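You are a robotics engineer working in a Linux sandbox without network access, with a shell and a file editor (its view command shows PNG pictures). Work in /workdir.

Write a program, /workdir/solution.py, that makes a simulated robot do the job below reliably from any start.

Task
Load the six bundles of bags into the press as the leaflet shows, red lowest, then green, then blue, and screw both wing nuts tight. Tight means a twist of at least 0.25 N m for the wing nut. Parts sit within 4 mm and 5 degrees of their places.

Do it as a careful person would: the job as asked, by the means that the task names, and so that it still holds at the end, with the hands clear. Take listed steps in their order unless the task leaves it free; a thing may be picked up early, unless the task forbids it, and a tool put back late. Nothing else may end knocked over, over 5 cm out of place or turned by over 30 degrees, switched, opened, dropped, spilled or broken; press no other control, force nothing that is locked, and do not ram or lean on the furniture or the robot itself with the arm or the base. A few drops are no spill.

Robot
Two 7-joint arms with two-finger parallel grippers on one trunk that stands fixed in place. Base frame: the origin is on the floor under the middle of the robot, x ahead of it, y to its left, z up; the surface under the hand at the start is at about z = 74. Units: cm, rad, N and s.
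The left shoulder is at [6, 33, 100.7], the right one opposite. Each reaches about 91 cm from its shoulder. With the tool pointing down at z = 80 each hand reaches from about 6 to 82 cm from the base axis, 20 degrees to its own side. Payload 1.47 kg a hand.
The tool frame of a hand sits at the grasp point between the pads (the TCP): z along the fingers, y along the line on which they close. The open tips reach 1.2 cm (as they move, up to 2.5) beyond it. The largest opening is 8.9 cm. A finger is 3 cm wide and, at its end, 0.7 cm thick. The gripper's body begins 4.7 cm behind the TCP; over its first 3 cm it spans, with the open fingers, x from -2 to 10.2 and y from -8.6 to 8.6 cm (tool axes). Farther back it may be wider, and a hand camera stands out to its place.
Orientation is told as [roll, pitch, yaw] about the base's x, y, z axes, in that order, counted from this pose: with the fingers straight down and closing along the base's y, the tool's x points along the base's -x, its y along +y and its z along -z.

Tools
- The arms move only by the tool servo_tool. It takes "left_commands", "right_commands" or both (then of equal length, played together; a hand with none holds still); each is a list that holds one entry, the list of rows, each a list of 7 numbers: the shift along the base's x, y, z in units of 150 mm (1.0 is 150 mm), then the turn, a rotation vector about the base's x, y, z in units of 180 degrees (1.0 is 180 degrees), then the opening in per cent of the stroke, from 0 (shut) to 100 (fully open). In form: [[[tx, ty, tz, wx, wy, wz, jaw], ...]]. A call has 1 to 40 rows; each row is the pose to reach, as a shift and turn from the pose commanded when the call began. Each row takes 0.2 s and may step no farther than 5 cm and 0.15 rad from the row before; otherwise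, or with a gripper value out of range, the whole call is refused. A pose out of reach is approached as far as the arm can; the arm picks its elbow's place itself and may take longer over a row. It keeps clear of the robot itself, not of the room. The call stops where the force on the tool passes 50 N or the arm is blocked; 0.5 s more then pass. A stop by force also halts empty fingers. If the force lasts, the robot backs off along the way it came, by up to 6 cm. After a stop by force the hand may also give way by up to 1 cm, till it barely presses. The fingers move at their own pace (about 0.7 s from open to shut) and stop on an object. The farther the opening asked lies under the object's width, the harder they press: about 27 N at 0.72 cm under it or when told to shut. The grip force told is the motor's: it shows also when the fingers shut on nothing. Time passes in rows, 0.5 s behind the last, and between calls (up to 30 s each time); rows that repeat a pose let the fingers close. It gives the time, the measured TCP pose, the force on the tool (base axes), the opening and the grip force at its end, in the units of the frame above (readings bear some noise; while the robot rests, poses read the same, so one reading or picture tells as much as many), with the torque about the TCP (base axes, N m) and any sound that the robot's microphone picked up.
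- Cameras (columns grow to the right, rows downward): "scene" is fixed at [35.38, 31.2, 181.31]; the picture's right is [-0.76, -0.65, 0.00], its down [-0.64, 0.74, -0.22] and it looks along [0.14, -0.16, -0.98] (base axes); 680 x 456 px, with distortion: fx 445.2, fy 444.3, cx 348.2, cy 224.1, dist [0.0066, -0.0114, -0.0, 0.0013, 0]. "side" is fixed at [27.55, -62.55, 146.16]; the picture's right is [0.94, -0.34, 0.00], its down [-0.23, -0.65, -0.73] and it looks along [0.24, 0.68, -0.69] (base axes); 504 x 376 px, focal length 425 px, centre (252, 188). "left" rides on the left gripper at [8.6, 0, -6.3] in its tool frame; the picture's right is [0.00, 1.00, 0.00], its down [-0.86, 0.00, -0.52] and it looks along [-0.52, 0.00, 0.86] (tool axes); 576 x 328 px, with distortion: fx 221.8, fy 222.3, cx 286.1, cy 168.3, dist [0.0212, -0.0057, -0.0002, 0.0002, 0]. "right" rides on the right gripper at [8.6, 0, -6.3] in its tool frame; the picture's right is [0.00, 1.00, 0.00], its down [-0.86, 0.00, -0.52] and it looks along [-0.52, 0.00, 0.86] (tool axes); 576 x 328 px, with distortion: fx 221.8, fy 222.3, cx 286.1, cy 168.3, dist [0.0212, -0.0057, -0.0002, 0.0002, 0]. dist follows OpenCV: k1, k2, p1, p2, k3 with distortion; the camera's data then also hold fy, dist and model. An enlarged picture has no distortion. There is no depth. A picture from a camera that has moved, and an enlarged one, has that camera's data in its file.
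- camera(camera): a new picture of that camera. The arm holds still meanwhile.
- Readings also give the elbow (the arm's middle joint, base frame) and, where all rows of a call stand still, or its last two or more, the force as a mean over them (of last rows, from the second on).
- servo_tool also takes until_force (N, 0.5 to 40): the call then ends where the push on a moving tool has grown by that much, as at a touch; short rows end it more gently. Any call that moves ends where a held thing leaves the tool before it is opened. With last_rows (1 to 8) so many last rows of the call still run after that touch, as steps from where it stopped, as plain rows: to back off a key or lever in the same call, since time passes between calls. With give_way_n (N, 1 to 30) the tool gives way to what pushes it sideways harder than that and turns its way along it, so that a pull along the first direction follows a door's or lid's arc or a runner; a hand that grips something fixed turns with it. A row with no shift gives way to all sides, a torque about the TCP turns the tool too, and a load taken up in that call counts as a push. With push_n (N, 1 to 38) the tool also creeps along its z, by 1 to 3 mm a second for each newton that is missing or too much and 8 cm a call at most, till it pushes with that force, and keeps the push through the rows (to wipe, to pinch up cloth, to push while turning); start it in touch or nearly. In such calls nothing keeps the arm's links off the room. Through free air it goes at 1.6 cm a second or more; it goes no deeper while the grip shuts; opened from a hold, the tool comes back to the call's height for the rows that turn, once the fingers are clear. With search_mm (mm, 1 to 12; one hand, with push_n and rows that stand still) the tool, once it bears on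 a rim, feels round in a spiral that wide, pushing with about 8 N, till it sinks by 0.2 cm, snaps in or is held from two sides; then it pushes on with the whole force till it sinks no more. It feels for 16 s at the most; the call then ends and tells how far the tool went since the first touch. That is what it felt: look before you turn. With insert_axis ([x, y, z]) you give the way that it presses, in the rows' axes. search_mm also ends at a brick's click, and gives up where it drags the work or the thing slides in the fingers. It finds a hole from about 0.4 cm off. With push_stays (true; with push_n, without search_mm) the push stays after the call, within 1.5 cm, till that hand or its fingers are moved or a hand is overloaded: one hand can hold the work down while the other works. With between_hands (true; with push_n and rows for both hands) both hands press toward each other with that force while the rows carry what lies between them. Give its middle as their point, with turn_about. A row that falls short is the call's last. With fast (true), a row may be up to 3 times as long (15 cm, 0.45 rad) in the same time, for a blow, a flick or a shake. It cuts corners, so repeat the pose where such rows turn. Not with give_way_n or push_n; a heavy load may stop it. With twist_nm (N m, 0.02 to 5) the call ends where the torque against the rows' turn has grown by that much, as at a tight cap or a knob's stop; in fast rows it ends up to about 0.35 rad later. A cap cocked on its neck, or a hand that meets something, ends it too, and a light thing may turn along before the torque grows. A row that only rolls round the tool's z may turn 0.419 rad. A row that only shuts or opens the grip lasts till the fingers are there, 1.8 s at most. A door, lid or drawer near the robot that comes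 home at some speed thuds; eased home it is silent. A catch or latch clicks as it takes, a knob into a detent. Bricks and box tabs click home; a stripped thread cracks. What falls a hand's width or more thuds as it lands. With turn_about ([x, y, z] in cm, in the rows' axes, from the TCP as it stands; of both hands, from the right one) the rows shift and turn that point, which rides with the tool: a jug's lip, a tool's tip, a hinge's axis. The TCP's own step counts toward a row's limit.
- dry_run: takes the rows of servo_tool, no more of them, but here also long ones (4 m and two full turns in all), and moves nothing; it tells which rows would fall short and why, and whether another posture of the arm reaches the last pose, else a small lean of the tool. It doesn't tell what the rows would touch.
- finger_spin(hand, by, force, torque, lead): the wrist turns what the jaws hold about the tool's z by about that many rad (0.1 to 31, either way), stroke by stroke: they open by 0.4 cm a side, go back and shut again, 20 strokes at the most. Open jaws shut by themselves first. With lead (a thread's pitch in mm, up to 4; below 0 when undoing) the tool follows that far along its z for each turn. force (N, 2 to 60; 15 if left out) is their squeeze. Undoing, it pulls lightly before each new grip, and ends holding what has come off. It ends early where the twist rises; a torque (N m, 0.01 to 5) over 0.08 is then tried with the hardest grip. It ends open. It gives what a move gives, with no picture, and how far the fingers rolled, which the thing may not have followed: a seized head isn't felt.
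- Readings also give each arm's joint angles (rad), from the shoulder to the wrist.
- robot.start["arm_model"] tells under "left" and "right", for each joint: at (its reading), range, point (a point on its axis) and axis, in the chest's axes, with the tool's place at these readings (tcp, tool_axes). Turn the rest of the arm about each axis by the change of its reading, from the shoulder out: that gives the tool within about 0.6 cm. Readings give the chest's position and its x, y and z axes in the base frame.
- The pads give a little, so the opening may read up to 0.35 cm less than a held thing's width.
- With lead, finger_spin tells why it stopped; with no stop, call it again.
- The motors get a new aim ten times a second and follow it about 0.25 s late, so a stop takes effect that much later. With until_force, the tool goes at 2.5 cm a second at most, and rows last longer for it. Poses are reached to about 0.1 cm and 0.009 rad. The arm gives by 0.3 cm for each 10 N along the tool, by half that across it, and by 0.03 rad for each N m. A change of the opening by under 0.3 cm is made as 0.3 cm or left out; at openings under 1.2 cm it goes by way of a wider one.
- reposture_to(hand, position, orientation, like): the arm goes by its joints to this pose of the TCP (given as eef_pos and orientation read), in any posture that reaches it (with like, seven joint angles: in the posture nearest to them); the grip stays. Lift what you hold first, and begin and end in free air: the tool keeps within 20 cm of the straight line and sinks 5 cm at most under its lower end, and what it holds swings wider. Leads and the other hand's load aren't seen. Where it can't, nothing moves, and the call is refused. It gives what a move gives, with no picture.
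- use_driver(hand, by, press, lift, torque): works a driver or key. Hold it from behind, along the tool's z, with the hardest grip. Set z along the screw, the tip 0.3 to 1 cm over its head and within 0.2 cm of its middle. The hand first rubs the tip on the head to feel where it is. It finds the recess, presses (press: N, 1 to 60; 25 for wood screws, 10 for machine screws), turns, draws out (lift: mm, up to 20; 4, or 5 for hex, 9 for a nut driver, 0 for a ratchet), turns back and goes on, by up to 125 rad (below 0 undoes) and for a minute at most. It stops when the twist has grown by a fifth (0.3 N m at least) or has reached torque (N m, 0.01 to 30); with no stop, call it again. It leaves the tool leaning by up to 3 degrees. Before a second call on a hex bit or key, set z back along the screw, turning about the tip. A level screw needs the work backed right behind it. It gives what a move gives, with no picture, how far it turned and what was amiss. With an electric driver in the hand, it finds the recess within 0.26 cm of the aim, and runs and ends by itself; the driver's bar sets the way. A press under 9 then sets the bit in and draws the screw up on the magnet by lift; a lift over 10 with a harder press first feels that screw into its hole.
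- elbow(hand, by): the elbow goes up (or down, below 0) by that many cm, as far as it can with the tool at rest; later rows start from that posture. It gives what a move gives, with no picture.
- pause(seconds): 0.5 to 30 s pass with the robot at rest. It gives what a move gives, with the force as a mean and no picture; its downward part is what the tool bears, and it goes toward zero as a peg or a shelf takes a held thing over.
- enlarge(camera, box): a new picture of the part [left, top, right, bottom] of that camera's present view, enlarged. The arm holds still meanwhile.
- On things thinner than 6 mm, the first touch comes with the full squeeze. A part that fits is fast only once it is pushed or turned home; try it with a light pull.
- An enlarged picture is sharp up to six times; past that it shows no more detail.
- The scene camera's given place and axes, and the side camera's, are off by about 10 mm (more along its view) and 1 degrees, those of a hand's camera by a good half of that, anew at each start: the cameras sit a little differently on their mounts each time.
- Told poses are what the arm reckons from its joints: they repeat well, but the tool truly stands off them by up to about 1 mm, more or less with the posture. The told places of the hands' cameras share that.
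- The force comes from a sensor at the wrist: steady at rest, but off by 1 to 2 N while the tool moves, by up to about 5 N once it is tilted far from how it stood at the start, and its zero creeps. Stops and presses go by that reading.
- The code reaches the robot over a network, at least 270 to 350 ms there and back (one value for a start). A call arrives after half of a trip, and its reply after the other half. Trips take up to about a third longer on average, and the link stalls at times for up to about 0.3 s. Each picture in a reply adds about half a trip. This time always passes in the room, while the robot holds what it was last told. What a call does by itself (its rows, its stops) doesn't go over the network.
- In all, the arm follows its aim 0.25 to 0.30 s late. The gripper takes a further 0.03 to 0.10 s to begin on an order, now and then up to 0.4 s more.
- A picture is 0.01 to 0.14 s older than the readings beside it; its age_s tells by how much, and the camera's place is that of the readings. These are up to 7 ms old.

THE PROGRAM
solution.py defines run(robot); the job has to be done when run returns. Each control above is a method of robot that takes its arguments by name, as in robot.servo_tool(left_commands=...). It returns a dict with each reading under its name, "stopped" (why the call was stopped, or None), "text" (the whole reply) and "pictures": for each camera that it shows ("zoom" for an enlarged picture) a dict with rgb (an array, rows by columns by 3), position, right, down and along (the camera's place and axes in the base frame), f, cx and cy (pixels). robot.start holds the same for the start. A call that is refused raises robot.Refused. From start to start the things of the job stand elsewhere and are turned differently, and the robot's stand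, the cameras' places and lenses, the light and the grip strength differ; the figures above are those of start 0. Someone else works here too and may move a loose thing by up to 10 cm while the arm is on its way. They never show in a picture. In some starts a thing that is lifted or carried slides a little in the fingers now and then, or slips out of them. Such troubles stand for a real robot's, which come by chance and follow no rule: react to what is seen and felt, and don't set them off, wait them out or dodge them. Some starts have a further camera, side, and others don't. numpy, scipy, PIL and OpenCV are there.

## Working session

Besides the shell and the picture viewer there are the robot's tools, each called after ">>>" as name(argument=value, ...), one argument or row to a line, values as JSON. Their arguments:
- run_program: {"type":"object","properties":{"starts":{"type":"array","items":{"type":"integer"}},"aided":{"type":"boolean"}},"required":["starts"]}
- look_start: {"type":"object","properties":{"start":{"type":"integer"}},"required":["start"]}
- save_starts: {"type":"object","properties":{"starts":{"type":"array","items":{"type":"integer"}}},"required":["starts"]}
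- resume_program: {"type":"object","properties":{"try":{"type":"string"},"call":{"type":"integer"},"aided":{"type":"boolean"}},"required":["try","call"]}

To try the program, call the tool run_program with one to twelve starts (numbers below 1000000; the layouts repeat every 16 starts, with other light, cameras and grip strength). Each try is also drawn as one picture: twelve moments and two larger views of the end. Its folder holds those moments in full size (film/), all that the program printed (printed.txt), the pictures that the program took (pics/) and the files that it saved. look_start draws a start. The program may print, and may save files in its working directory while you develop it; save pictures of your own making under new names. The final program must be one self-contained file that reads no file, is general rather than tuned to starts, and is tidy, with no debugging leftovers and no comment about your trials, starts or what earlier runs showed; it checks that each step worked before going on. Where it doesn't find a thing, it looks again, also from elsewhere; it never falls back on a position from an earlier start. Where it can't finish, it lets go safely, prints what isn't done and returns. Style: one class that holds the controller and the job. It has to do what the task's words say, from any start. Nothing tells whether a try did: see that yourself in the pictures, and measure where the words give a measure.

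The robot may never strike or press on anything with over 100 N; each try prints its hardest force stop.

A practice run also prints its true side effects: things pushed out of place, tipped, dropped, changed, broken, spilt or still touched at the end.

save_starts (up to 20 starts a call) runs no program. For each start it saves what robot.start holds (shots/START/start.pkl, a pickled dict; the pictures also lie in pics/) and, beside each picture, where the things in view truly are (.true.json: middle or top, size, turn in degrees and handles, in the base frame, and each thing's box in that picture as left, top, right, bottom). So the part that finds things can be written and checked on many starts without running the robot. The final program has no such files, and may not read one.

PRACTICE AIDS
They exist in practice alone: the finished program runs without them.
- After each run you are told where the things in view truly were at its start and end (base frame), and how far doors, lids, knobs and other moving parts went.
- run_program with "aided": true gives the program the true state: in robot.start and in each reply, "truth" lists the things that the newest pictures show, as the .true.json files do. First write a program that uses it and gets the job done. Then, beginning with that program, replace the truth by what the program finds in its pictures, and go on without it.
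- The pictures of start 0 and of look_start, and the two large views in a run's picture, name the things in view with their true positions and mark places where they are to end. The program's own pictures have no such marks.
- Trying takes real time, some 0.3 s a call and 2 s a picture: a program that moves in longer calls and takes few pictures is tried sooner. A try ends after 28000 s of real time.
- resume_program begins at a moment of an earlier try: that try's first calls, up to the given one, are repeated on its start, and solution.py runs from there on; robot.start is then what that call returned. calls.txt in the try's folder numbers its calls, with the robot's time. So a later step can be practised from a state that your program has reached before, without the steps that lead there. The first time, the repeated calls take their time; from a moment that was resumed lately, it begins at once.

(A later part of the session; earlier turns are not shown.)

```bash
cd /workdir && cat dev/util.py dev/kin0.py dev/lib0.py dev/t1.py
```

```text
import sys,pickle,glob,json,time
sys.path.insert(0,'/workdir/src')
from a_geom import *
np.set_printoptions(precision=3,suppress=True,linewidth=170)
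def mkv(pic,D=np.eye(4)):
    img=pic['rgb']; fy=pic.get('fy',pic['f'])
    if pic.get('dist') is not None:
        K=np.array([[pic['f'],0,pic['cx']-.5],[0,fy,pic['cy']-.5],[0,0,1]])
        mx,my=cv2.initUndistortRectifyMap(K,np.array(pic['dist'],float),None,K,img.shape[1::-1],cv2.CV_32FC1)
        img=cv2.remap(img,mx,my,cv2.INTER_CUBIC,borderMode=cv2.BORDER_REPLICATE)
    told=frame(pic['position'],Rotation.from_matrix(np.c_[pic['right'],pic['down'],pic['along']]).as_matrix())
    return Record(rgb=img,focal=np.array([pic['f'],fy]),centre=np.array([pic['cx'],pic['cy']])-.5,told=told,pose=told@D,blockers=[])
def draw(v,items,sc=1,blockers=()):
    im=cv2.resize(v.rgb[:,:,::-1],None,fx=sc,fy=sc,interpolation=cv2.INTER_CUBIC).copy()
    for m,T in items:
        for u in (outline_in_view(v,m,T,np.eye(3),blockers).pixels+.5)*sc:
            im[max(0,int(u[1]-.5)):int(u[1]+1.5),max(0,int(u[0]-.5)):int(u[0]+1.5)]=(255,0,255)
    return im
def grid(ims,cols):
    H=max(i.shape[0] for i in ims); W=max(i.shape[1] for i in ims)
    M=np.zeros(((len(ims)+cols-1)//cols*H,cols*W,3),np.uint8)
    for k,i in enumerate(ims): M[k//cols*H:k//cols*H+i.shape[0],k%cols*W:k%cols*W+i.shape[1]]=i
    return M
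def ps(T): return f'{T[:3,3]} {np.degrees(Rotation.from_matrix(T[:3,:3]).as_euler("xyz")).round(2)}'
def p6(T): return f'{T[:3,3]} {np.degrees(turn_of(T[:3,:3])).round(2)}'
from vis0 import *
import re,ast
def mkarm(M,chest=(0,0,100.7)):
    a=np.array(M['axis'],float); a/=np.linalg.norm(a,axis=1)[:,None]
    K=np.array([np.cross(np.eye(3),v) for v in a])
    return NS(a=a,K=K,K2=K@K,p=np.array(M['point'])+chest,q0=np.array(M['at']),lim=np.array(M['range']),tool=frame(np.array(M['tcp'])+chest,Rot.from_matrix(np.array(M['tool_axes']).T).as_matrix()))
def fk(A,q):
    d=q-A.q0; Q=np.eye(3)+np.sin(d)[:,None,None]*A.K+(1-np.cos(d))[:,None,None]*A.K2
    R=np.eye(3); t=np.zeros(3); ax=np.empty((7,3)); pt=np.empty((7,3))
    for i in range(7):
        ax[i]=R@A.a[i]; pt[i]=R@A.p[i]+t; R=R@Q[i]; t=pt[i]-R@A.p[i]
    T=frame(t,R)@A.tool
    return T,np.r_[np.cross(ax,T[:3,3]-pt).T/100,ax.T],pt
def err(T,G): return np.r_[(G[:3,3]-T[:3,3])/100,Rot.from_matrix(G[:3,:3]@T[:3,:3].T).as_rotvec()]
def follow(A,q,G,n=40,lam=1e-3):
    T0=fk(A,q)[0]; e=err(T0,G); q=q.copy()
    for s in np.arange(1,n+1)/n:
        g=frame(T0[:3,3]+e[:3]*100*s,turn(e[3:]*s)@T0[:3,:3])
        for _ in range(2):
            T,J,_=fk(A,q); q+=J.T@np.linalg.solve(J@J.T+lam**2*np.eye(6),err(T,g))
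    return q
if __name__=='__main__':
    S=pickle.load(open('../shots/2/start.pkl','rb')); A=mkarm(S['arm_model']['left'])
    qs=[np.array(ast.literal_eval(re.search(r'q (\[.*?\])',l).group(1))) for l in open('../runs/005_start2/printed.txt')][1:]
    for a,b in zip(qs,qs[1:]):
        p=follow(A,a,fk(A,b)[0]); print(b,p-b,fk(A,b)[2][3].round(0))
import numpy as np, pickle, cv2
from scipy.spatial.transform import Rotation as Rot
R0=np.diag([-1.,1,-1])
def rot(ax,deg): return Rot.from_euler(ax,deg,degrees=True).as_matrix()
def tool(yaw=0,tilt=0):
    "yaw about z; tilt>0 swings the fingers toward the camera side (camera rises)"
    return rot('z',yaw)@rot('y',tilt)@R0
class X:
    def __init__(s,robot):
        s.r=robot; s.last=robot.start; s.jaw={h:min(100,robot.start[h+'_finger_gap']/8.88*100) for h in('left','right')}; s.log=[]
    def pose(s,h):
        return np.array(s.last[h+'_eef_pos']),Rot.from_euler('xyz',s.last[h+'_orientation']).as_matrix()@R0
    def show(s,h,tag=''):
        L=s.last
        print(tag,'t',L['time_s'],L[h+'_eef_pos'],L[h+'_orientation'],'F',L[h+'_ft_force'],'T',L[h+'_ft_torque'],'gap',L[h+'_finger_gap'],L[h+'_grip_force'],'q',L[h+'_joint angles'],L['stopped'])
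    def move(s,h,p=None,R=None,gap=None,step=4.0,ang=0.14,hold=0,**kw):
        p0,Ra=s.pose(h)
        p=p0 if p is None else np.array(p,float); R=Ra if R is None else R
        if gap is not None: s.jaw[h]=float(np.clip(gap/8.88*100,0,100))
        d=p-p0; w=Rot.from_matrix(R@Ra.T).as_rotvec()
        n=int(max(1,np.ceil(np.linalg.norm(d)/step),np.ceil(np.linalg.norm(w)/ang)))
        k=0
        while k<n:
            m=min(40-hold,n-k)
            rows=[[*(d*(i+1)/n/15),*(w*(i+1)/n/np.pi),s.jaw[h]] for i in range(m)]
            k+=m
            if k==n: rows+= [rows[-1]]*hold
            s.last=s.r.servo_tool(**{h+'_commands':[[list(map(float,r)) for r in rows]]},**kw)
            if s.last['stopped']: break
        return s.last
    def rel(s,h,d,**kw): return s.move(h,s.pose(h)[0]+np.array(d,float),**kw)
    def keep(s,name,pic):
        s.log.append((name,pic,{k:v for k,v in s.last.items() if k!='pictures'}))
        cv2.imwrite(name+'.png',pic['rgb'][:,:,::-1])
        return pic
    def cam(s,c,name):
        return s.keep(name,s.r.camera(camera=c)['pictures'][c])
    def zoom(s,c,box,name):
        return s.keep(name,s.r.enlarge(camera=c,box=[int(b) for b in box])['pictures']['zoom'])
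    def zoomat(s,c,P,k,name,ref=None):
        pic=ref or s.r.camera(camera=c)['pictures'][c]
        d=np.array(P)-pic['position']; z=d@pic['along']
        u=pic['cx']+pic['f']*(d@pic['right'])/z; v=pic['cy']+pic['f']*(d@pic['down'])/z
        H,W=pic['rgb'].shape[:2]; w,hh=W/k/2,H/k/2
        u=np.clip(u,w,W-w); v=np.clip(v,hh,H-hh)
        return s.zoom(c,[u-w,v-hh,u+w,v+hh],name)
    def save(s): pickle.dump(s.log,open('log.pkl','wb'))
def ori(yaw,lean=0,ldir=None):
    "lean (deg) of the fingers toward azimuth ldir; default: toward the camera side"
    if ldir is None: ldir=yaw+180
    a=np.radians(ldir)
    return Rot.from_rotvec(np.radians(lean)*np.array([np.sin(a),-np.cos(a),0])).as_matrix()@rot('z',yaw)@R0
def via(x,h,p,seq,**kw):
    p0=x.pose(h)[0]; p=np.array(p,float)
    for i,R in enumerate(seq):
        x.move(h,p0+(p-p0)*(i+1)/len(seq),R,**kw)
    x.show(h)
def aim(x,h,P,yaw,lean,dist,name,zooms):
    R=ori(yaw,lean); a=R@np.array([-.517,0,.856]); C=np.array(P)-a*dist
    p=C-R@np.array([8.6,0,-6.3])
    y0=getattr(x,'yaw',{}).get(h,yaw); x.yaw={**getattr(x,'yaw',{}),h:yaw}
    n=int(abs(yaw-y0)//100)+1
    q=x.pose(h)[0]
    if np.linalg.norm((q-p)[:2])>12 and min(q[2],p[2])<97:
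        x.move(h,[q[0],q[1],max(q[2],98)])
        via(x,h,[p[0],p[1],max(p[2],98)],[ori(y0+(yaw-y0)*(i+1)/n,lean) for i in range(n)]); n=1; y0=yaw
    via(x,h,p,[ori(y0+(yaw-y0)*(i+1)/n,lean) for i in range(n)])
    ref=dict(position=C,right=R[:,1],down=R@np.array([-.856,0,-.517]),along=a,f=221.8,cx=286,cy=168,rgb=np.zeros((328,576)))
    for j,(Q,k) in enumerate(zooms): x.zoomat(h,Q,k,f'{name}_{j}',ref)
from util import *
def bed():
    hx,hy,h,rw,rl,rh,fx,fy,fw,fh,rx,rr,top,nr,nh,th=[10.75,5.75,2.0,1.0,5.2,2.9,6.4,4.95,0.25,2.3,8.85,0.5,18.2,0.4,0.2,13.3]
    ps=[block(0,0,hx,hy,0,h),block(0,0,rw,rl,h,rh)]
    for s in(-1,1):
        ps+=[block(s*(fx+fw/2),0,fw/2,fy+fw,h,fh),block(0,s*(fy+fw/2),fx,fw/2,h,fh),cylinder(s*rx,0,rr,h,th,sides=16),cylinder(s*rx,0,rr,th,top-nh,sides=16),cylinder(s*rx,0,nr,top-nh,top,sides=16)]
    return model(ps,0.3)
if __name__=='__main__':
  m=bed()
  for run,T,ns in [('005_start2',flat(63.9,15.6,74,-97*DEG),[f'bed{k}_0' for k in range(7)]),('004_start0',flat(63.4,10.9,74,-85*DEG),[f'z{k}' for k in range(8)])]:
    L={n:p for n,p,r in pickle.load(open(f'../runs/{run}/log.pkl','rb'))}
    for off in [(0,0,0),(.7,-.7,0)]:
        V=[mkv(L[n]) for n in ns]; t=time.time()
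        r=fit(V,m,shifted(T,off),[.7,.7,.1,0,0,2*DEG],mount_spread=(.7,.8*DEG),searches=(1,.6,.3,.15))
        print(ps(r.pose),p6(r.mount),r.support,r.points,time.time()-t)
        r2=fit(V,m,r.pose,[.3,.3,.3,0,0,1*DEG],mount_spread=(.3,.5*DEG),searches=(.3,))
        print('   ',ps(r2.pose),p6(r.mount@r2.mount),r2.support,[round(fit([v],m,r2.pose,np.zeros(6),searches=()).support,2) for v in V])
    np.save(f'D_{run}.npy',r.mount@r2.mount)
```

```bash
cd /workdir && cat dev/t2.py dev/ba3.py dev/e5.py; cat dev/mont.py; ls runs/005_start2 | head -80; cat shots/0/pics/000_scene.true.json | head -60
```

```text
from t1 import *
from scipy.optimize import least_squares
m=bed()
for run,T,ns in [('005_start2',flat(63.93,15.67,74.1,-97*DEG),[f'bed{k}_0' for k in range(7)]),('004_start0',flat(63.56,10.97,73.9,-85.6*DEG),[f'z{k}' for k in range(8)])]:
    LL=pickle.load(open(f'../runs/{run}/log.pkl','rb')); L={n:p for n,p,r in LL}; Rd={n:r for n,p,r in LL}
    D=np.load(f'D_{run}.npy'); obs=[]
    for n in ns:
        v=mkv(L[n],D); r=fit([v],m,T,[.3,.3,.3,.5*DEG,.5*DEG,1*DEG],searches=(1,.3)); r=fit([v],m,r.pose,[.3,.3,.3,.5*DEG,.5*DEG,1*DEG],searches=())
        print(n,ps(r.pose),round(r.support,2),r.points,Rd[n]['left_joint angles'])
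        obs.append((v.told,inverse(v.pose)@r.pose))
    P=np.array([[-10,-5,2],[10,-5,2],[10,5,2],[-10,5,2],[0,0,12.]])
    def res(x):
        Dx=frame(x[:3],turn(x[3:6])); B=frame(T[:3,3]+x[6:9],turn(x[9:12])@T[:3,:3])
        return np.concatenate([(apply(t@Dx@o,P)-apply(B,P)).ravel() for t,o in obs])
    s=least_squares(res,np.zeros(12)); print('D',s.x[:3],np.degrees(s.x[3:6]),'B',s.x[6:9],np.degrees(s.x[9:])); print(s.fun.reshape(len(obs),5,3).mean(1).T, s.fun.std())
from vis0 import *
from ba2 import gn
L=pickle.load(open('../runs/005_start2/log.pkl','rb'))
V={n:mkview(p,r,'left') for n,p,r in L}
def bed(g,counts=None):
    hx,hy,h,rw,rl,rh,fx,fy,fw,fh,rx,rr,top,nr,nh,th=g
    ps=[box(0,0,hx,hy,0,h),box(0,0,rw,rl,h,rh)]
    for s in(-1,1):
        ps+=[box(s*(fx+fw/2),0,fw/2,fy+fw,h,fh),box(0,s*(fy+fw/2),fx,fw/2,h,fh),cyl(s*rx,0,rr,h,th),cyl(s*rx,0,rr,th,top-nh),cyl(s*rx,0,nr,top-nh,top)]
    return model(ps,0.25,counts)
def fitg(names,build,g0,gp,T0,Tp,D,Dp,rngs,fv=.01):
    m0=build(g0); ng=len(g0); grp=sorted({n.split('_')[0] for n in names}); x=np.zeros(12+ng+6*len(grp))
    def state(x): return frame(T0[:3,3]+x[6:9],turn(x[9:12])@T0[:3,:3]),build(g0+x[12:12+ng],m0.counts),{n:V[n].told@D@step6(x[:6])@step6(x[12+ng+6*grp.index(n.split('_')[0]):][:6]) for n in names}
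    prior=np.r_[[Dp]*3,[Dp/30]*3,Tp,gp*np.ones(ng),np.tile([fv]*3+[fv/30]*3,len(grp))]
    for rng in rngs:
        T,m,C=state(x); obs={}
        for n in names:
            V[n].T=C[n]; obs[n]=measure(V[n],m,T,rng*max(1,V[n].f[0]/700))
        def fun(x):
            T,m,C=state(x); W=ap(T,m.P)
            return np.concatenate([((proj(V[n],W[i],C[n])-uv)*nn).sum(1)*w/max(1,V[n].f[0]/700) for n,(i,uv,nn,w) in obs.items() if len(i)])
        x,e=gn(fun,x,max(0.7,rng/2),prior)
    T,m,C=state(x)
    for n in names: V[n].T=C[n]
    print(names[0],len(e),np.median(np.abs(e[e!=0])).round(3),'D',x[:6],'T',T[:3,3],np.degrees(Rot.from_matrix(T[:3,:3]).as_euler('xyz')),'\n   g',g0+x[12:12+ng])
    return D@step6(x[:6]),T,m,g0+x[12:12+ng]
if __name__=='__main__':
    g0=np.array([10.75,5.75,2.0,1.0,5.2,2.9,6.4,4.95,0.25,2.3,8.85,0.5,18.2,0.4,0.2,13.3])
    T=flat(63.9,15.6,74,np.radians(-97)); ns=[f'bed{k}_0' for k in range(7)]
    D,T,m,g=fitg(ns,bed,g0,1e-4,T,[1,1,1e-4,1e-4,1e-4,.1],np.eye(4),1,[20,16,12,10,8,6,4,3],1e-4)
    D,T,m,g=fitg(ns,bed,g0,1e-4,T,[1,1,1,1e-4,1e-4,.1],D,1,[3,3,2,2])
    ns=[n for n in V if n[:3]=='bed']
    D,T,m,g=fitg(ns,bed,g0,.02,T,[1,1,1,1e-4,1e-4,.1],D,1,[2,2,1.5,1.5,1.5])
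    np.save('D2.npy',D); print(D)
    cv2.imwrite('/tmp/a.png',grid([draw(V[k],[(m,T)],1.5) for k in ['bed1_1','bed2_1','bed4_1','bed1_2']],2))
def run(robot):
    x=X(robot); A=mkarm(robot.start['arm_model']['left'])
    via(x,'right',[25,-45,105],[ori(-60),ori(-120)])
    def rp(q):
        q=np.array(q); T=fk(A,q)[0]; t=x.last['time_s']
        try:
            x.last=robot.reposture_to(hand='left',position=T[:3,3].tolist(),orientation=Rot.from_matrix(T[:3,:3]@R0).as_euler('xyz').tolist(),like=q.tolist())
            print(T[:3,3],'dt',round(x.last['time_s']-t,1),'dq',np.array(x.last['left_joint angles'])-q,'dp',x.pose('left')[0]-T[:3,3],x.last['stopped'],x.last['text'].split('\n')[0])
        except robot.Refused as e: print('refused',e)
    rp([0.45,-0.016,-0.098,2.124,-0.349,0.55,0.607])
    rp([0.45,-0.016,-0.098,2.124,-0.349,0.55,0.657])
    rp([0.65,-0.016,-0.298,2.124,-0.349,0.55,0.657])
    rp([0.45,0.3,-0.098,1.9,0.0,0.0,0.607])
    rp([0.45,0.3,-0.098,1.9,0.0,-0.3,-2.8])
    rp([0.45,0.3,-0.098,1.9,2.5,0.3,2.8])
    rp([0.1,0.3,0.2,1.5,0,1.3,0])
    rp([-0.3,0.3,0.5,1.5,-0.2,1.3,0])
    rp([0.459,0.436,0.119,1.737,-0.059,0.972,0.602])
    def campos():
        p=robot.enlarge(camera='left',box=[200,100,300,160])['pictures']['zoom']; return p['position'],np.array([p['right'],p['down'],p['along']]).T
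    c0,C0=campos(); p0=x.pose('left')[0]; cmd=np.zeros(3)
    for d in [(0,0,0),(.03,0,0),(.03,0,0),(.03,0,0),(.03,0,0),(-.05,0,0),(-.05,0,0),(-.1,0,0),(0,.05,0),(0,.05,0),(0,.1,0),(0,-.1,0),(0,-.1,0),(0,0,2),(0,0,-2),(2,0,0),(-2,0,0),(0,2,0),(0,-2,0),(0,0,0),(0,0,-.5),(0,0,-.5)]:
        cmd+=d
        x.last=robot.servo_tool(left_commands=[[[*(np.array(d)/15),0,0,0,100]]])
        c,C=campos(); print(cmd,'read err',x.pose('left')[0]-p0-cmd,'cam err',c-c0-cmd,Rot.from_matrix(C@C0.T).as_rotvec()*1000)
    print(robot.dry_run(left_commands=[[[3,0,0,0,0,0,100]]])['text'])
import sys,cv2,numpy as np
# mont.py out cols scale files...
out=sys.argv[1]; cols=int(sys.argv[2]); sc=float(sys.argv[3]); fs=sys.argv[4:]
ims=[]
for f in fs:
    flip=f.endswith('@'); f=f.rstrip('@')
    im=cv2.imread(f)
    if flip: im=im[::-1,::-1].copy()
    im=cv2.resize(im,None,fx=sc,fy=sc,interpolation=cv2.INTER_CUBIC if sc>1 else cv2.INTER_AREA)
    cv2.putText(im,f.split('/')[-1][:-4],(4,14),0,0.45,(0,255,255),1); ims.append(im)
H=max(i.shape[0] for i in ims); W=max(i.shape[1] for i in ims)
rows=(len(ims)+cols-1)//cols
M=np.zeros((rows*H,cols*W,3),np.uint8)
for k,i in enumerate(ims): M[k//cols*H:k//cols*H+i.shape[0],k%cols*W:k%cols*W+i.shape[1]]=i
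cv2.imwrite(out,M)
beam0_0.png
beam0_1.png
beam1_0.png
beam1_1.png
bed0_0.png
bed0_1.png
bed0_2.png
bed0_3.png
bed1_0.png
bed1_1.png
bed1_2.png
bed1_3.png
bed2_0.png
bed2_1.png
bed3_0.png
bed3_1.png
bed4_0.png
bed4_1.png
bed5_0.png
bed5_1.png
bed6_0.png
bed6_1.png
board0_0.png
board0_1.png
board0_2.png
board1_0.png
board1_1.png
board1_2.png
board2_0.png
board2_1.png
board2_2.png
buf0_0.png
buf1_0.png
bun0_0.png
bun1_0.png
calls.txt
film
film.png
log.pkl
nut0_0.png
nut1_0.png
nut2_0.png
nut3_0.png
nut4_0.png
pics
printed.txt
solution.py
top0_0.png
top0_1.png
top1_0.png
top1_1.png
top2_0.png
top2_1.png
wash0_0.png
wash1_0.png
wash2_0.png
{"time_s": 0.0, "things": [{"name": "press bed", "centre": [63.4, 10.9, 83.1], "size": [21.5, 11.5, 18.2], "yaw": -85.0, "tilt": 0, "foot_top_z": [74.0, 92.2], "box": [270, 128, 360, 232]}, {"name": "red banded bundle", "centre": [62.8, 47.6, 75.1], "size": [5.0, 9.5, 2.2], "yaw": 90.0, "tilt": 0, "foot_top_z": [74.0, 76.2], "box": [191, 278, 237, 321]}, {"name": "red banded bundle", "centre": [59.4, -16.8, 75.1], "size": [5.0, 9.5, 2.2], "yaw": 83.0, "tilt": 0, "foot_top_z": [74.0, 76.2], "box": [380, 97, 419, 137]}, {"name": "press board", "centre": [43.3, 35.3, 74.8], "size": [21.0, 10.6, 1.7], "yaw": 105.0, "tilt": 0, "foot_top_z": [74.0, 75.7], "box": [270, 265, 329, 366]}, {"name": "green banded bundle", "centre": [60.2, -7.4, 75.1], "size": [5.0, 9.5, 2.2], "yaw": -109.0, "tilt": 0, "foot_top_z": [74.0, 76.2], "box": [356, 120, 391, 161]}, {"name": "green banded bundle", "centre": [59.5, 36.5, 75.1], "size": [5.0, 9.5, 2.2], "yaw": -46.0, "tilt": 0, "foot_top_z": [74.0, 76.2], "box": [236, 260, 277, 284]}, {"name": "press board", "centre": [36.0, -20.0, 74.8], "size": [21.0, 10.6, 1.7], "yaw": 129.0, "tilt": 0, "foot_top_z": [74.0,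 75.7], "box": [457, 126, 502, 207]}, {"name": "blue banded bundle", "centre": [63.6, 26.4, 75.1], "size": [5.0, 9.5, 2.2], "yaw": -93.0, "tilt": 0, "foot_top_z": [74.0, 76.2], "box": [251, 209, 294, 251]}, {"name": "blue banded bundle", "centre": [67.3, -26.2, 75.1], "size": [5.0, 9.5, 2.2], "yaw": 0.0, "tilt": 0, "foot_top_z": [74.0, 76.2], "box": [380, 54, 418, 94]}, {"name": "top board", "centre": [40.8, 10.2, 75.1], "size": [21.0, 10.6, 2.3], "yaw": -126.0, "tilt": 0, "foot_top_z": [74.0, 76.3], "box": [385, 211, 435, 257]}, {"name": "press beam", "centre": [74.3, 35.8, 74.8], "size": [21.0, 3.0, 1.6], "yaw": -92.0, "tilt": 0, "foot_top_z": [74.0, 75.6], "box": [178, 196, 250, 267]}, {"name": "rubber buffer", "centre": [73.9, 17.6, 74.9], "size": [2.6, 2.6, 1.8], "yaw": 142.0, "tilt": 0, "foot_top_z": [74.0, 75.8], "box": [261, 172, 272, 184]}, {"name": "rubber buffer", "centre": [73.7, 8.2, 74.9], "size": [2.6, 2.6, 1.8], "yaw": 12.0, "tilt": 0, "foot_top_z": [74.0, 75.8], "box": [287, 146, 298, 158]}, {"name": "washer", "centre": [74.6, -6.3, 75.9], "size": [3.0, 3.0, 0.3], "yaw": -90.0, "tilt": 0, "foot_top_z": [75.8, 76.1], "box": [322, 103, 333, 113]}, {"name": "washer", "centre": [74.6, -12.3, 75.9], "size": [3.0, 3.0, 0.3], "yaw": -90.0, "tilt": 0, "foot_top_z": [75.8, 76.1], "box": [337, 86, 349, 98]}, {"name": "wing nut", "centre": [84.9, -7.7, 74.9], "size": [4.9, 1.9, 2.4], "yaw": 64.0, "tilt": 90, "foot_top_z": [74.0, 75.9], "box": [292, 75, 310, 89]}]}
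```

View /workdir/start0/pics/000_scene.png

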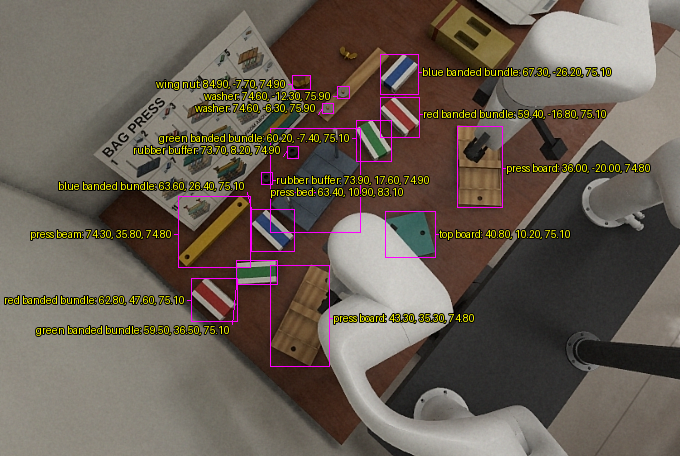

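View /workdir/start0/pics/000_left.png

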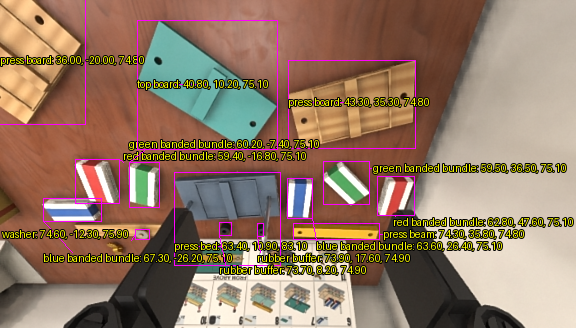

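```bash
cd /workdir/runs/005_start2 && python ../../dev/mont.py /tmp/a.png 3 1 board0_0.png board1_0.png board2_0.png board0_1.png board1_1.png board2_1.png top0_0.png top1_0.png top2_0.png top0_1.png top1_1.png top2_1.png; python ../../dev/mont.py /tmp/b.png 3 1 nut0_0.png nut1_0.png nut2_0.png nut3_0.png nut4_0.png wash0_0.png wash1_0.png wash2_0.png buf0_0.png buf1_0.png bun0_0.png bun1_0.png beam0_0.png beam0_1.png beam1_1.png
```

```text
(no output)
```

View /tmp/a.png

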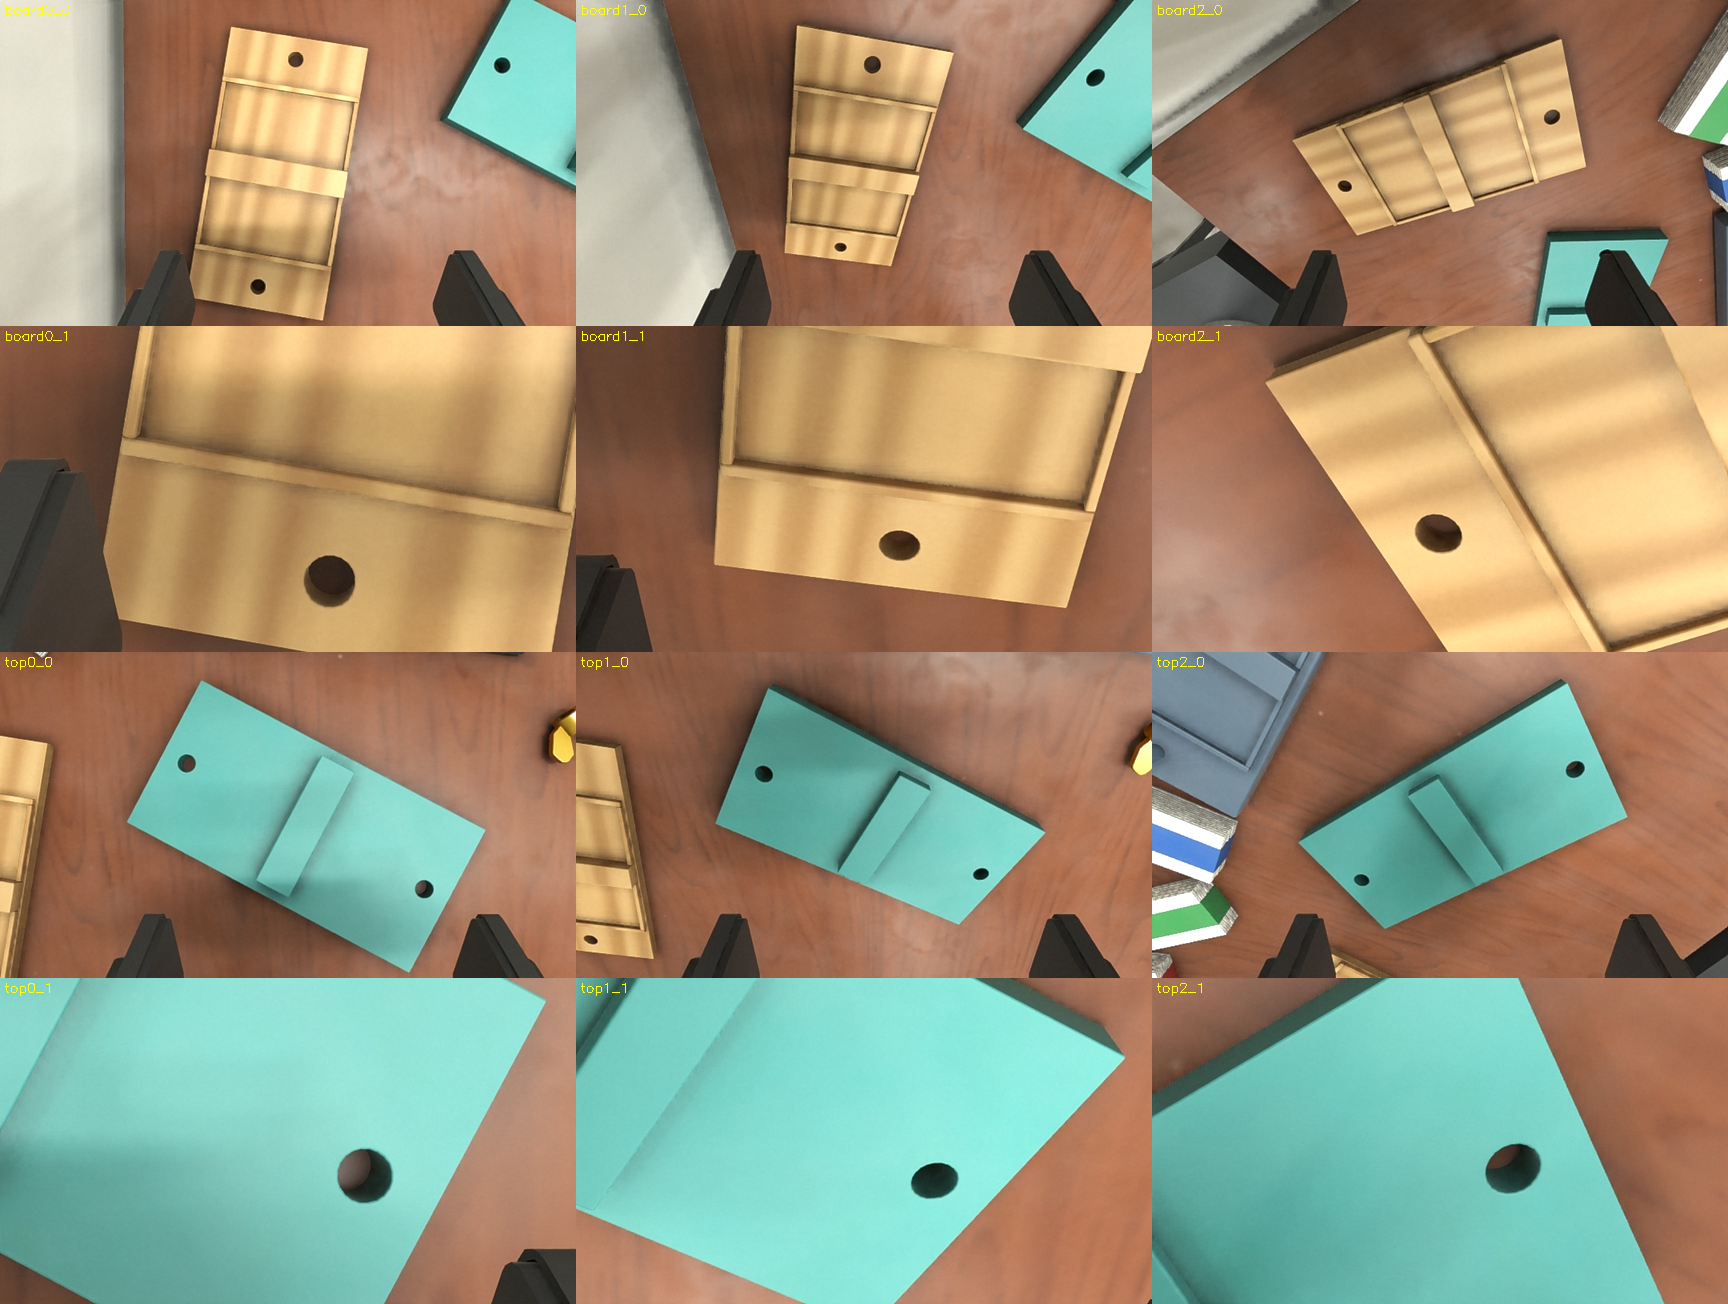

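View /tmp/b.png

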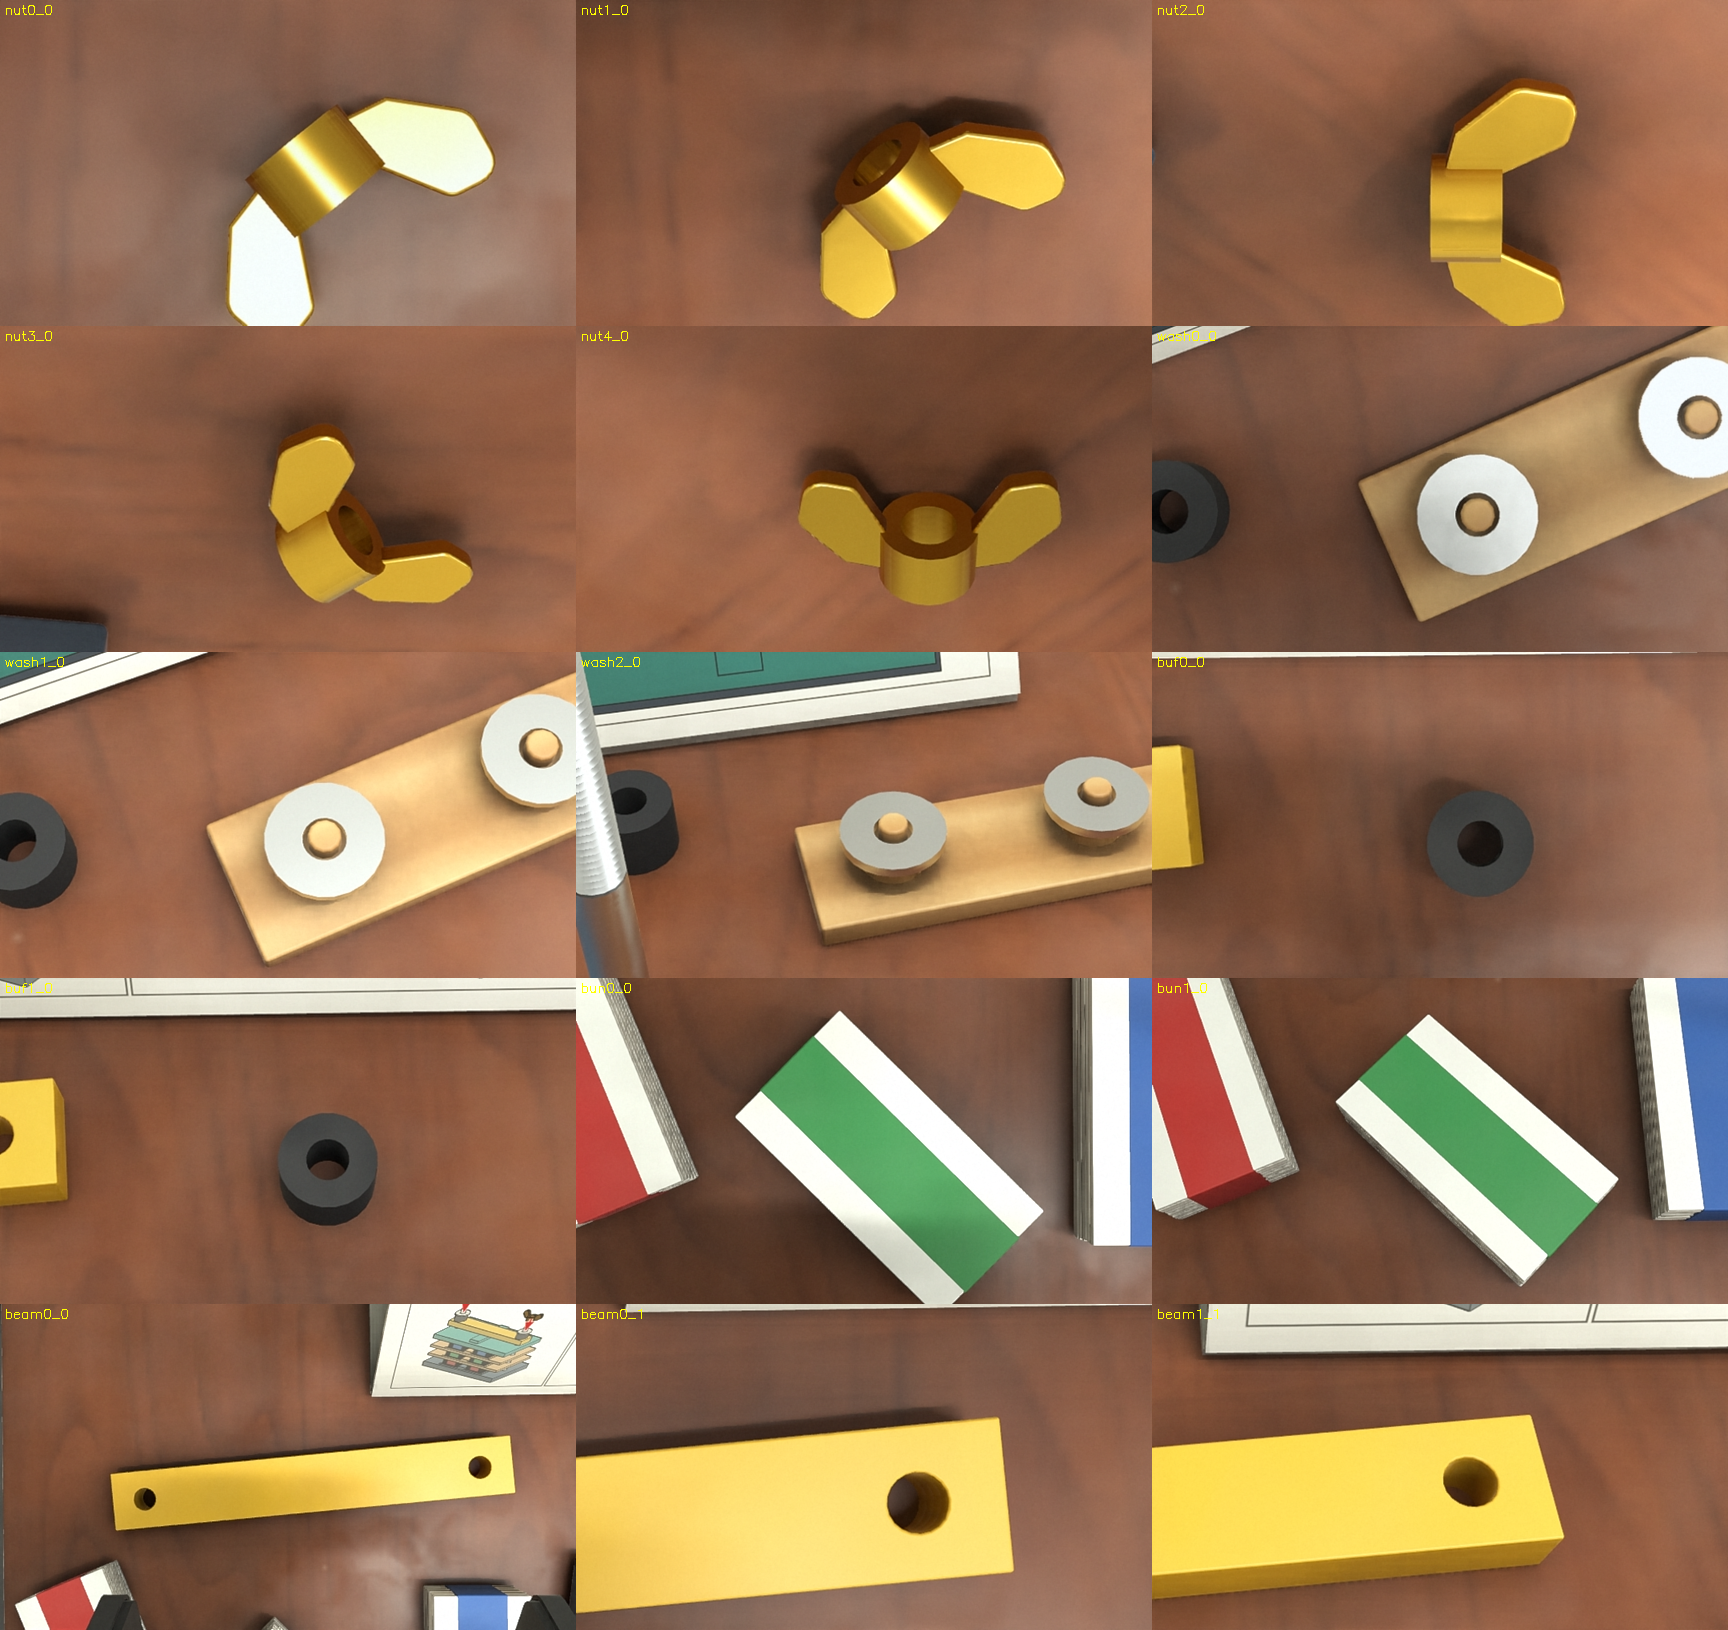

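```bash
cd /workdir/dev && python t2.py; python - <<'E'
import pickle,numpy as np
L=pickle.load(open('../runs/005_start2/log.pkl','rb'))
for n,p,r in L[:14]:
    print(n,{k:(v if k!='rgb' else v.shape) for k,v in p.items()})
print(L[0][2]['text'])
E
```

```text
bed0_0 [63.898 15.812 73.962] [ -0.21   0.06 -96.32] 0.93 1079 [0.45, -0.016, -0.098, 2.124, -0.349, 0.55, 0.607]
bed1_0 [63.981 15.946 74.091] [  0.1   -0.57 -96.32] 0.95 1218 [0.286, -0.335, 0.091, 2.585, -1.698, 0.283, 1.946]
bed2_0 [63.911 15.565 74.114] [ -0.47  -0.41 -96.48] 0.87 1117 [0.274, 0.986, -0.058, 0.457, 0.033, 1.655, 0.248]
bed3_0 [63.925 15.645 74.137] [ -0.02  -0.09 -96.42] 0.95 1041 [0.188, 0.51, 0.208, 1.178, 0.065, 1.405, -1.216]
bed4_0 [63.866 15.64  74.219] [ -0.12  -0.22 -96.32] 0.87 1166 [0.049, 0.278, 0.374, 1.517, -0.037, 1.429, -2.374]
bed5_0 [63.907 15.72  74.049] [  0.03   0.15 -96.47] 0.96 1136 [0.18, 0.365, 0.119, 1.482, 0.112, 1.077, -0.632]
bed6_0 [63.96  15.436 73.789] [  0.32  -0.79 -96.45] 0.93 1050 [0.487, 0.469, -0.229, 1.236, -0.155, 1.429, 1.525]
D [-0.839 -0.463 -1.517] [ 0.137 -0.586  0.383] B [-0.012 -0.014  0.014] [-0.231 -0.029 -0.079]
[[-0.011  0.032  0.053 -0.026 -0.084 -0.037  0.074]
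 [ 0.08   0.254 -0.12  -0.052  0.005 -0.001 -0.166]
 [-0.083  0.044  0.058  0.082  0.161 -0.    -0.263]] 0.11359228309279894
z0 [63.554 10.966 73.843] [ -0.01  -0.04 -85.6 ] 0.94 1086 [0.426, -0.08, 0.052, 2.215, -0.449, 0.567, 0.806]
z1 [63.59  10.951 73.866] [  0.11  -0.05 -85.61] 0.94 1114 [0.239, -0.297, 0.278, 2.566, -1.361, 0.328, 1.749]
z2 [63.563 11.001 73.877] [ -0.02  -0.04 -85.58] 0.87 1154 [0.335, 0.492, 0.049, 1.309, -0.021, 1.342, 0.384]
z3 [63.579 11.039 73.641] [  0.19   1.29 -85.62] 0.93 844 [-0.08, 0.356, 0.264, 1.571, 0.483, 1.173, -1.583]
z4 [63.508 10.872 73.991] [ -0.13  -0.25 -85.58] 0.97 554 [0.101, 0.391, 0.154, 1.438, -0.056, 1.321, -1.312]
z5 [63.545 10.973 73.954] [ -0.24   0.11 -85.46] 0.86 1123 [0.084, 0.218, 0.379, 1.693, -0.084, 1.244, -2.398]
z6 [63.632 10.802 73.877] [ -0.29  -0.53 -85.62] 0.84 769 [-0.049, -0.215, 0.253, 2.229, 0.272, 0.93, -0.812]
z7 [63.565 10.99  73.855] [ -0.1    0.24 -85.5 ] 0.95 765 [0.295, 0.524, 0.452, 1.286, -0.464, 1.491, 1.99]
D [-0.168  0.417  0.169] [-0.478 -0.381 -0.365] B [ 0.003 -0.006 -0.077] [0.177 0.104 0.156]
[[-0.023  0.013 -0.022 -0.013 -0.043  0.01   0.083 -0.005]
 [ 0.014  0.     0.048  0.009 -0.043  0.033 -0.081  0.02 ]
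 [-0.014  0.008  0.014 -0.197  0.1    0.127 -0.011 -0.027]] 0.07982952753923554
bed0_0 {'position': array([ 64.11,  15.64, 111.06]), 'right': array([ 3.7e-03, -1.0e+00,  6.0e-04]), 'down': array([-1.    , -0.0037,  0.0013]), 'along': array([-1.3e-03, -6.0e-04, -1.0e+00]), 'f': 488.0, 'cx': 289.3, 'cy': 164.8, 'age_s': 0.026, 'rgb': (326, 576, 3)}
bed0_1 {'position': array([ 64.11,  15.68, 111.05]), 'right': array([ 4.e-03, -1.e+00,  8.e-04]), 'down': array([-1.    , -0.004 ,  0.0011]), 'along': array([-1.1e-03, -8.0e-04, -1.0e+00]), 'f': 1333.8, 'cx': 102.6, 'cy': 14.9, 'age_s': 0.03, 'rgb': (326, 576, 3)}
bed0_2 {'position': array([ 64.11,  15.67, 111.06]), 'right': array([ 3.9e-03, -1.0e+00,  7.0e-04]), 'down': array([-1.    , -0.0039,  0.0011]), 'along': array([-1.1e-03, -7.0e-04, -1.0e+00]), 'f': 1344.2, 'cx': -295.3, 'cy': 92.5, 'age_s': 0.044, 'rgb': (326, 576, 3)}
bed0_3 {'position': array([ 64.11,  15.67, 111.06]), 'right': array([ 3.9e-03, -1.0e+00,  7.0e-04]), 'down': array([-1.    , -0.0039,  0.0011]), 'along': array([-1.1e-03, -7.0e-04, -1.0e+00]), 'f': 1322.1, 'cx': 869.1, 'cy': 239.1, 'age_s': 0.014, 'rgb': (326, 576, 3)}
bed1_0 {'position': array([ 49.47,  15.73, 108.91]), 'right': array([-1.e-04, -1.e+00,  2.e-03]), 'down': array([-9.130e-01, -8.000e-04, -4.079e-01]), 'along': array([ 0.4079, -0.0019, -0.913 ]), 'f': 488.0, 'cx': 289.3, 'cy': 164.8, 'age_s': 0.02, 'rgb': (326, 576, 3)}
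bed1_1 {'position': array([ 49.44,  15.72, 108.89]), 'right': array([ 3.0e-04, -1.0e+00,  1.8e-03]), 'down': array([-0.9132, -0.001 , -0.4075]), 'along': array([ 0.4075, -0.0016, -0.9132]), 'f': 1333.8, 'cx': 96.7, 'cy': 26.9, 'age_s': 0.024, 'rgb': (326, 576, 3)}
bed1_2 {'position': array([ 49.45,  15.72, 108.9 ]), 'right': array([ 4.0e-04, -1.0e+00,  1.9e-03]), 'down': array([-0.9131, -0.0011, -0.4076]), 'along': array([ 0.4076, -0.0016, -0.9131]), 'f': 1344.1, 'cx': -247.2, 'cy': 477.8, 'age_s': 0.038, 'rgb': (326, 576, 3)}
bed1_3 {'position': array([ 49.45,  15.72, 108.89]), 'right': array([ 4.0e-04, -1.0e+00,  1.9e-03]), 'down': array([-0.9132, -0.0011, -0.4075]), 'along': array([ 0.4075, -0.0016, -0.9132]), 'f': 1322.1, 'cx': 797.7, 'cy': 575.7, 'age_s': 0.032, 'rgb': (326, 576, 3)}
bed2_0 {'position': array([ 81.19,  15.65, 107.05]), 'right': array([ 4.0e-04, -1.0e+00, -2.4e-03]), 'down': array([-0.8795, -0.0015,  0.4759]), 'along': array([-0.4759,  0.0019, -0.8795]), 'f': 488.0, 'cx': 289.3, 'cy': 164.8, 'age_s': 0.027, 'rgb': (326, 576, 3)}
bed2_1 {'position': array([ 81.17,  15.64, 107.11]), 'right': array([ 7.0e-04, -1.0e+00, -2.1e-03]), 'down': array([-0.88  , -0.0016,  0.475 ]), 'along': array([-0.475 ,  0.0016, -0.88  ]), 'f': 1320.1, 'cx': 116.7, 'cy': 49.0, 'age_s': 0.031, 'rgb': (326, 576, 3)}
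bed3_0 {'position': array([ 64.02,   1.92, 111.69]), 'right': array([-1.0e+00, -7.0e-04,  3.5e-03]), 'down': array([6.00e-04, 9.33e-01, 3.60e-01]), 'along': array([-0.0035,  0.3599, -0.933 ]), 'f': 488.0, 'cx': 289.3, 'cy': 164.8, 'age_s': 0.039, 'rgb': (326, 576, 3)}
bed3_1 {'position': array([ 64.03,   1.91, 111.67]), 'right': array([-1.    , -0.0012,  0.0039]), 'down': array([3.000e-04, 9.329e-01, 3.601e-01]), 'along': array([-0.004 ,  0.36  , -0.9329]), 'f': 1332.6, 'cx': 144.8, 'cy': 338.4, 'age_s': 0.043, 'rgb': (326, 576, 3)}
bed4_0 {'position': array([ 48.28,   9.95, 110.21]), 'right': array([-0.3445,  0.9388, -0.0027]), 'down': array([0.8426, 0.3105, 0.4401]), 'along': array([ 0.4139,  0.1493, -0.898 ]), 'f': 488.0, 'cx': 289.3, 'cy': 164.8, 'age_s': 0.034, 'rgb': (326, 576, 3)}
bed4_1 {'position': array([ 48.3 ,   9.94, 110.2 ]), 'right': array([-0.345 ,  0.9386, -0.0026]), 'down': array([0.8425, 0.311 , 0.4398]), 'along': array([ 0.4136,  0.1495, -0.8981]), 'f': 1332.6, 'cx': 414.4, 'cy': 350.5, 'age_s': 0.025, 'rgb': (326, 576, 3)}
time_s: 13.4
left_eef_pos: [59.83, 15.54, 101.24]
left_orientation: [0.0, 0.537, -3.14]
left_ft_force: [0.0, -0.3, 0.5]
left_ft_torque: [0.07, 0.04, 0.02]
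left_finger_gap: 8.87
left_grip_force: 0.1
left_joint angles: [0.45, -0.016, -0.098, 2.124, -0.349, 0.55, 0.607]
left_elbow: [10.5, 31.4, 130.09]
right_eef_pos: [24.97, -44.93, 105.05]
right_orientation: [0.0, -0.004, -2.095]
right_ft_force: [-0.3, -0.5, 0.5]
right_ft_torque: [0.07, -0.05, 0.0]
right_finger_gap: 8.87
right_grip_force: 0.0
right_joint angles: [-0.087, -0.951, -0.279, 2.492, -0.23, 1.581, -1.302]
right_elbow: [-14.98, -32.59, 121.82]
left joints allow a turn about the tool's z of: [3.665, -2.443]
chest position: [-0.01, -0.01, 100.7]
chest axes: [[1.0, 0.0, 0.0], [0.0, 1.0, 0.0001], [0.0, -0.0001, 1.0]]
```

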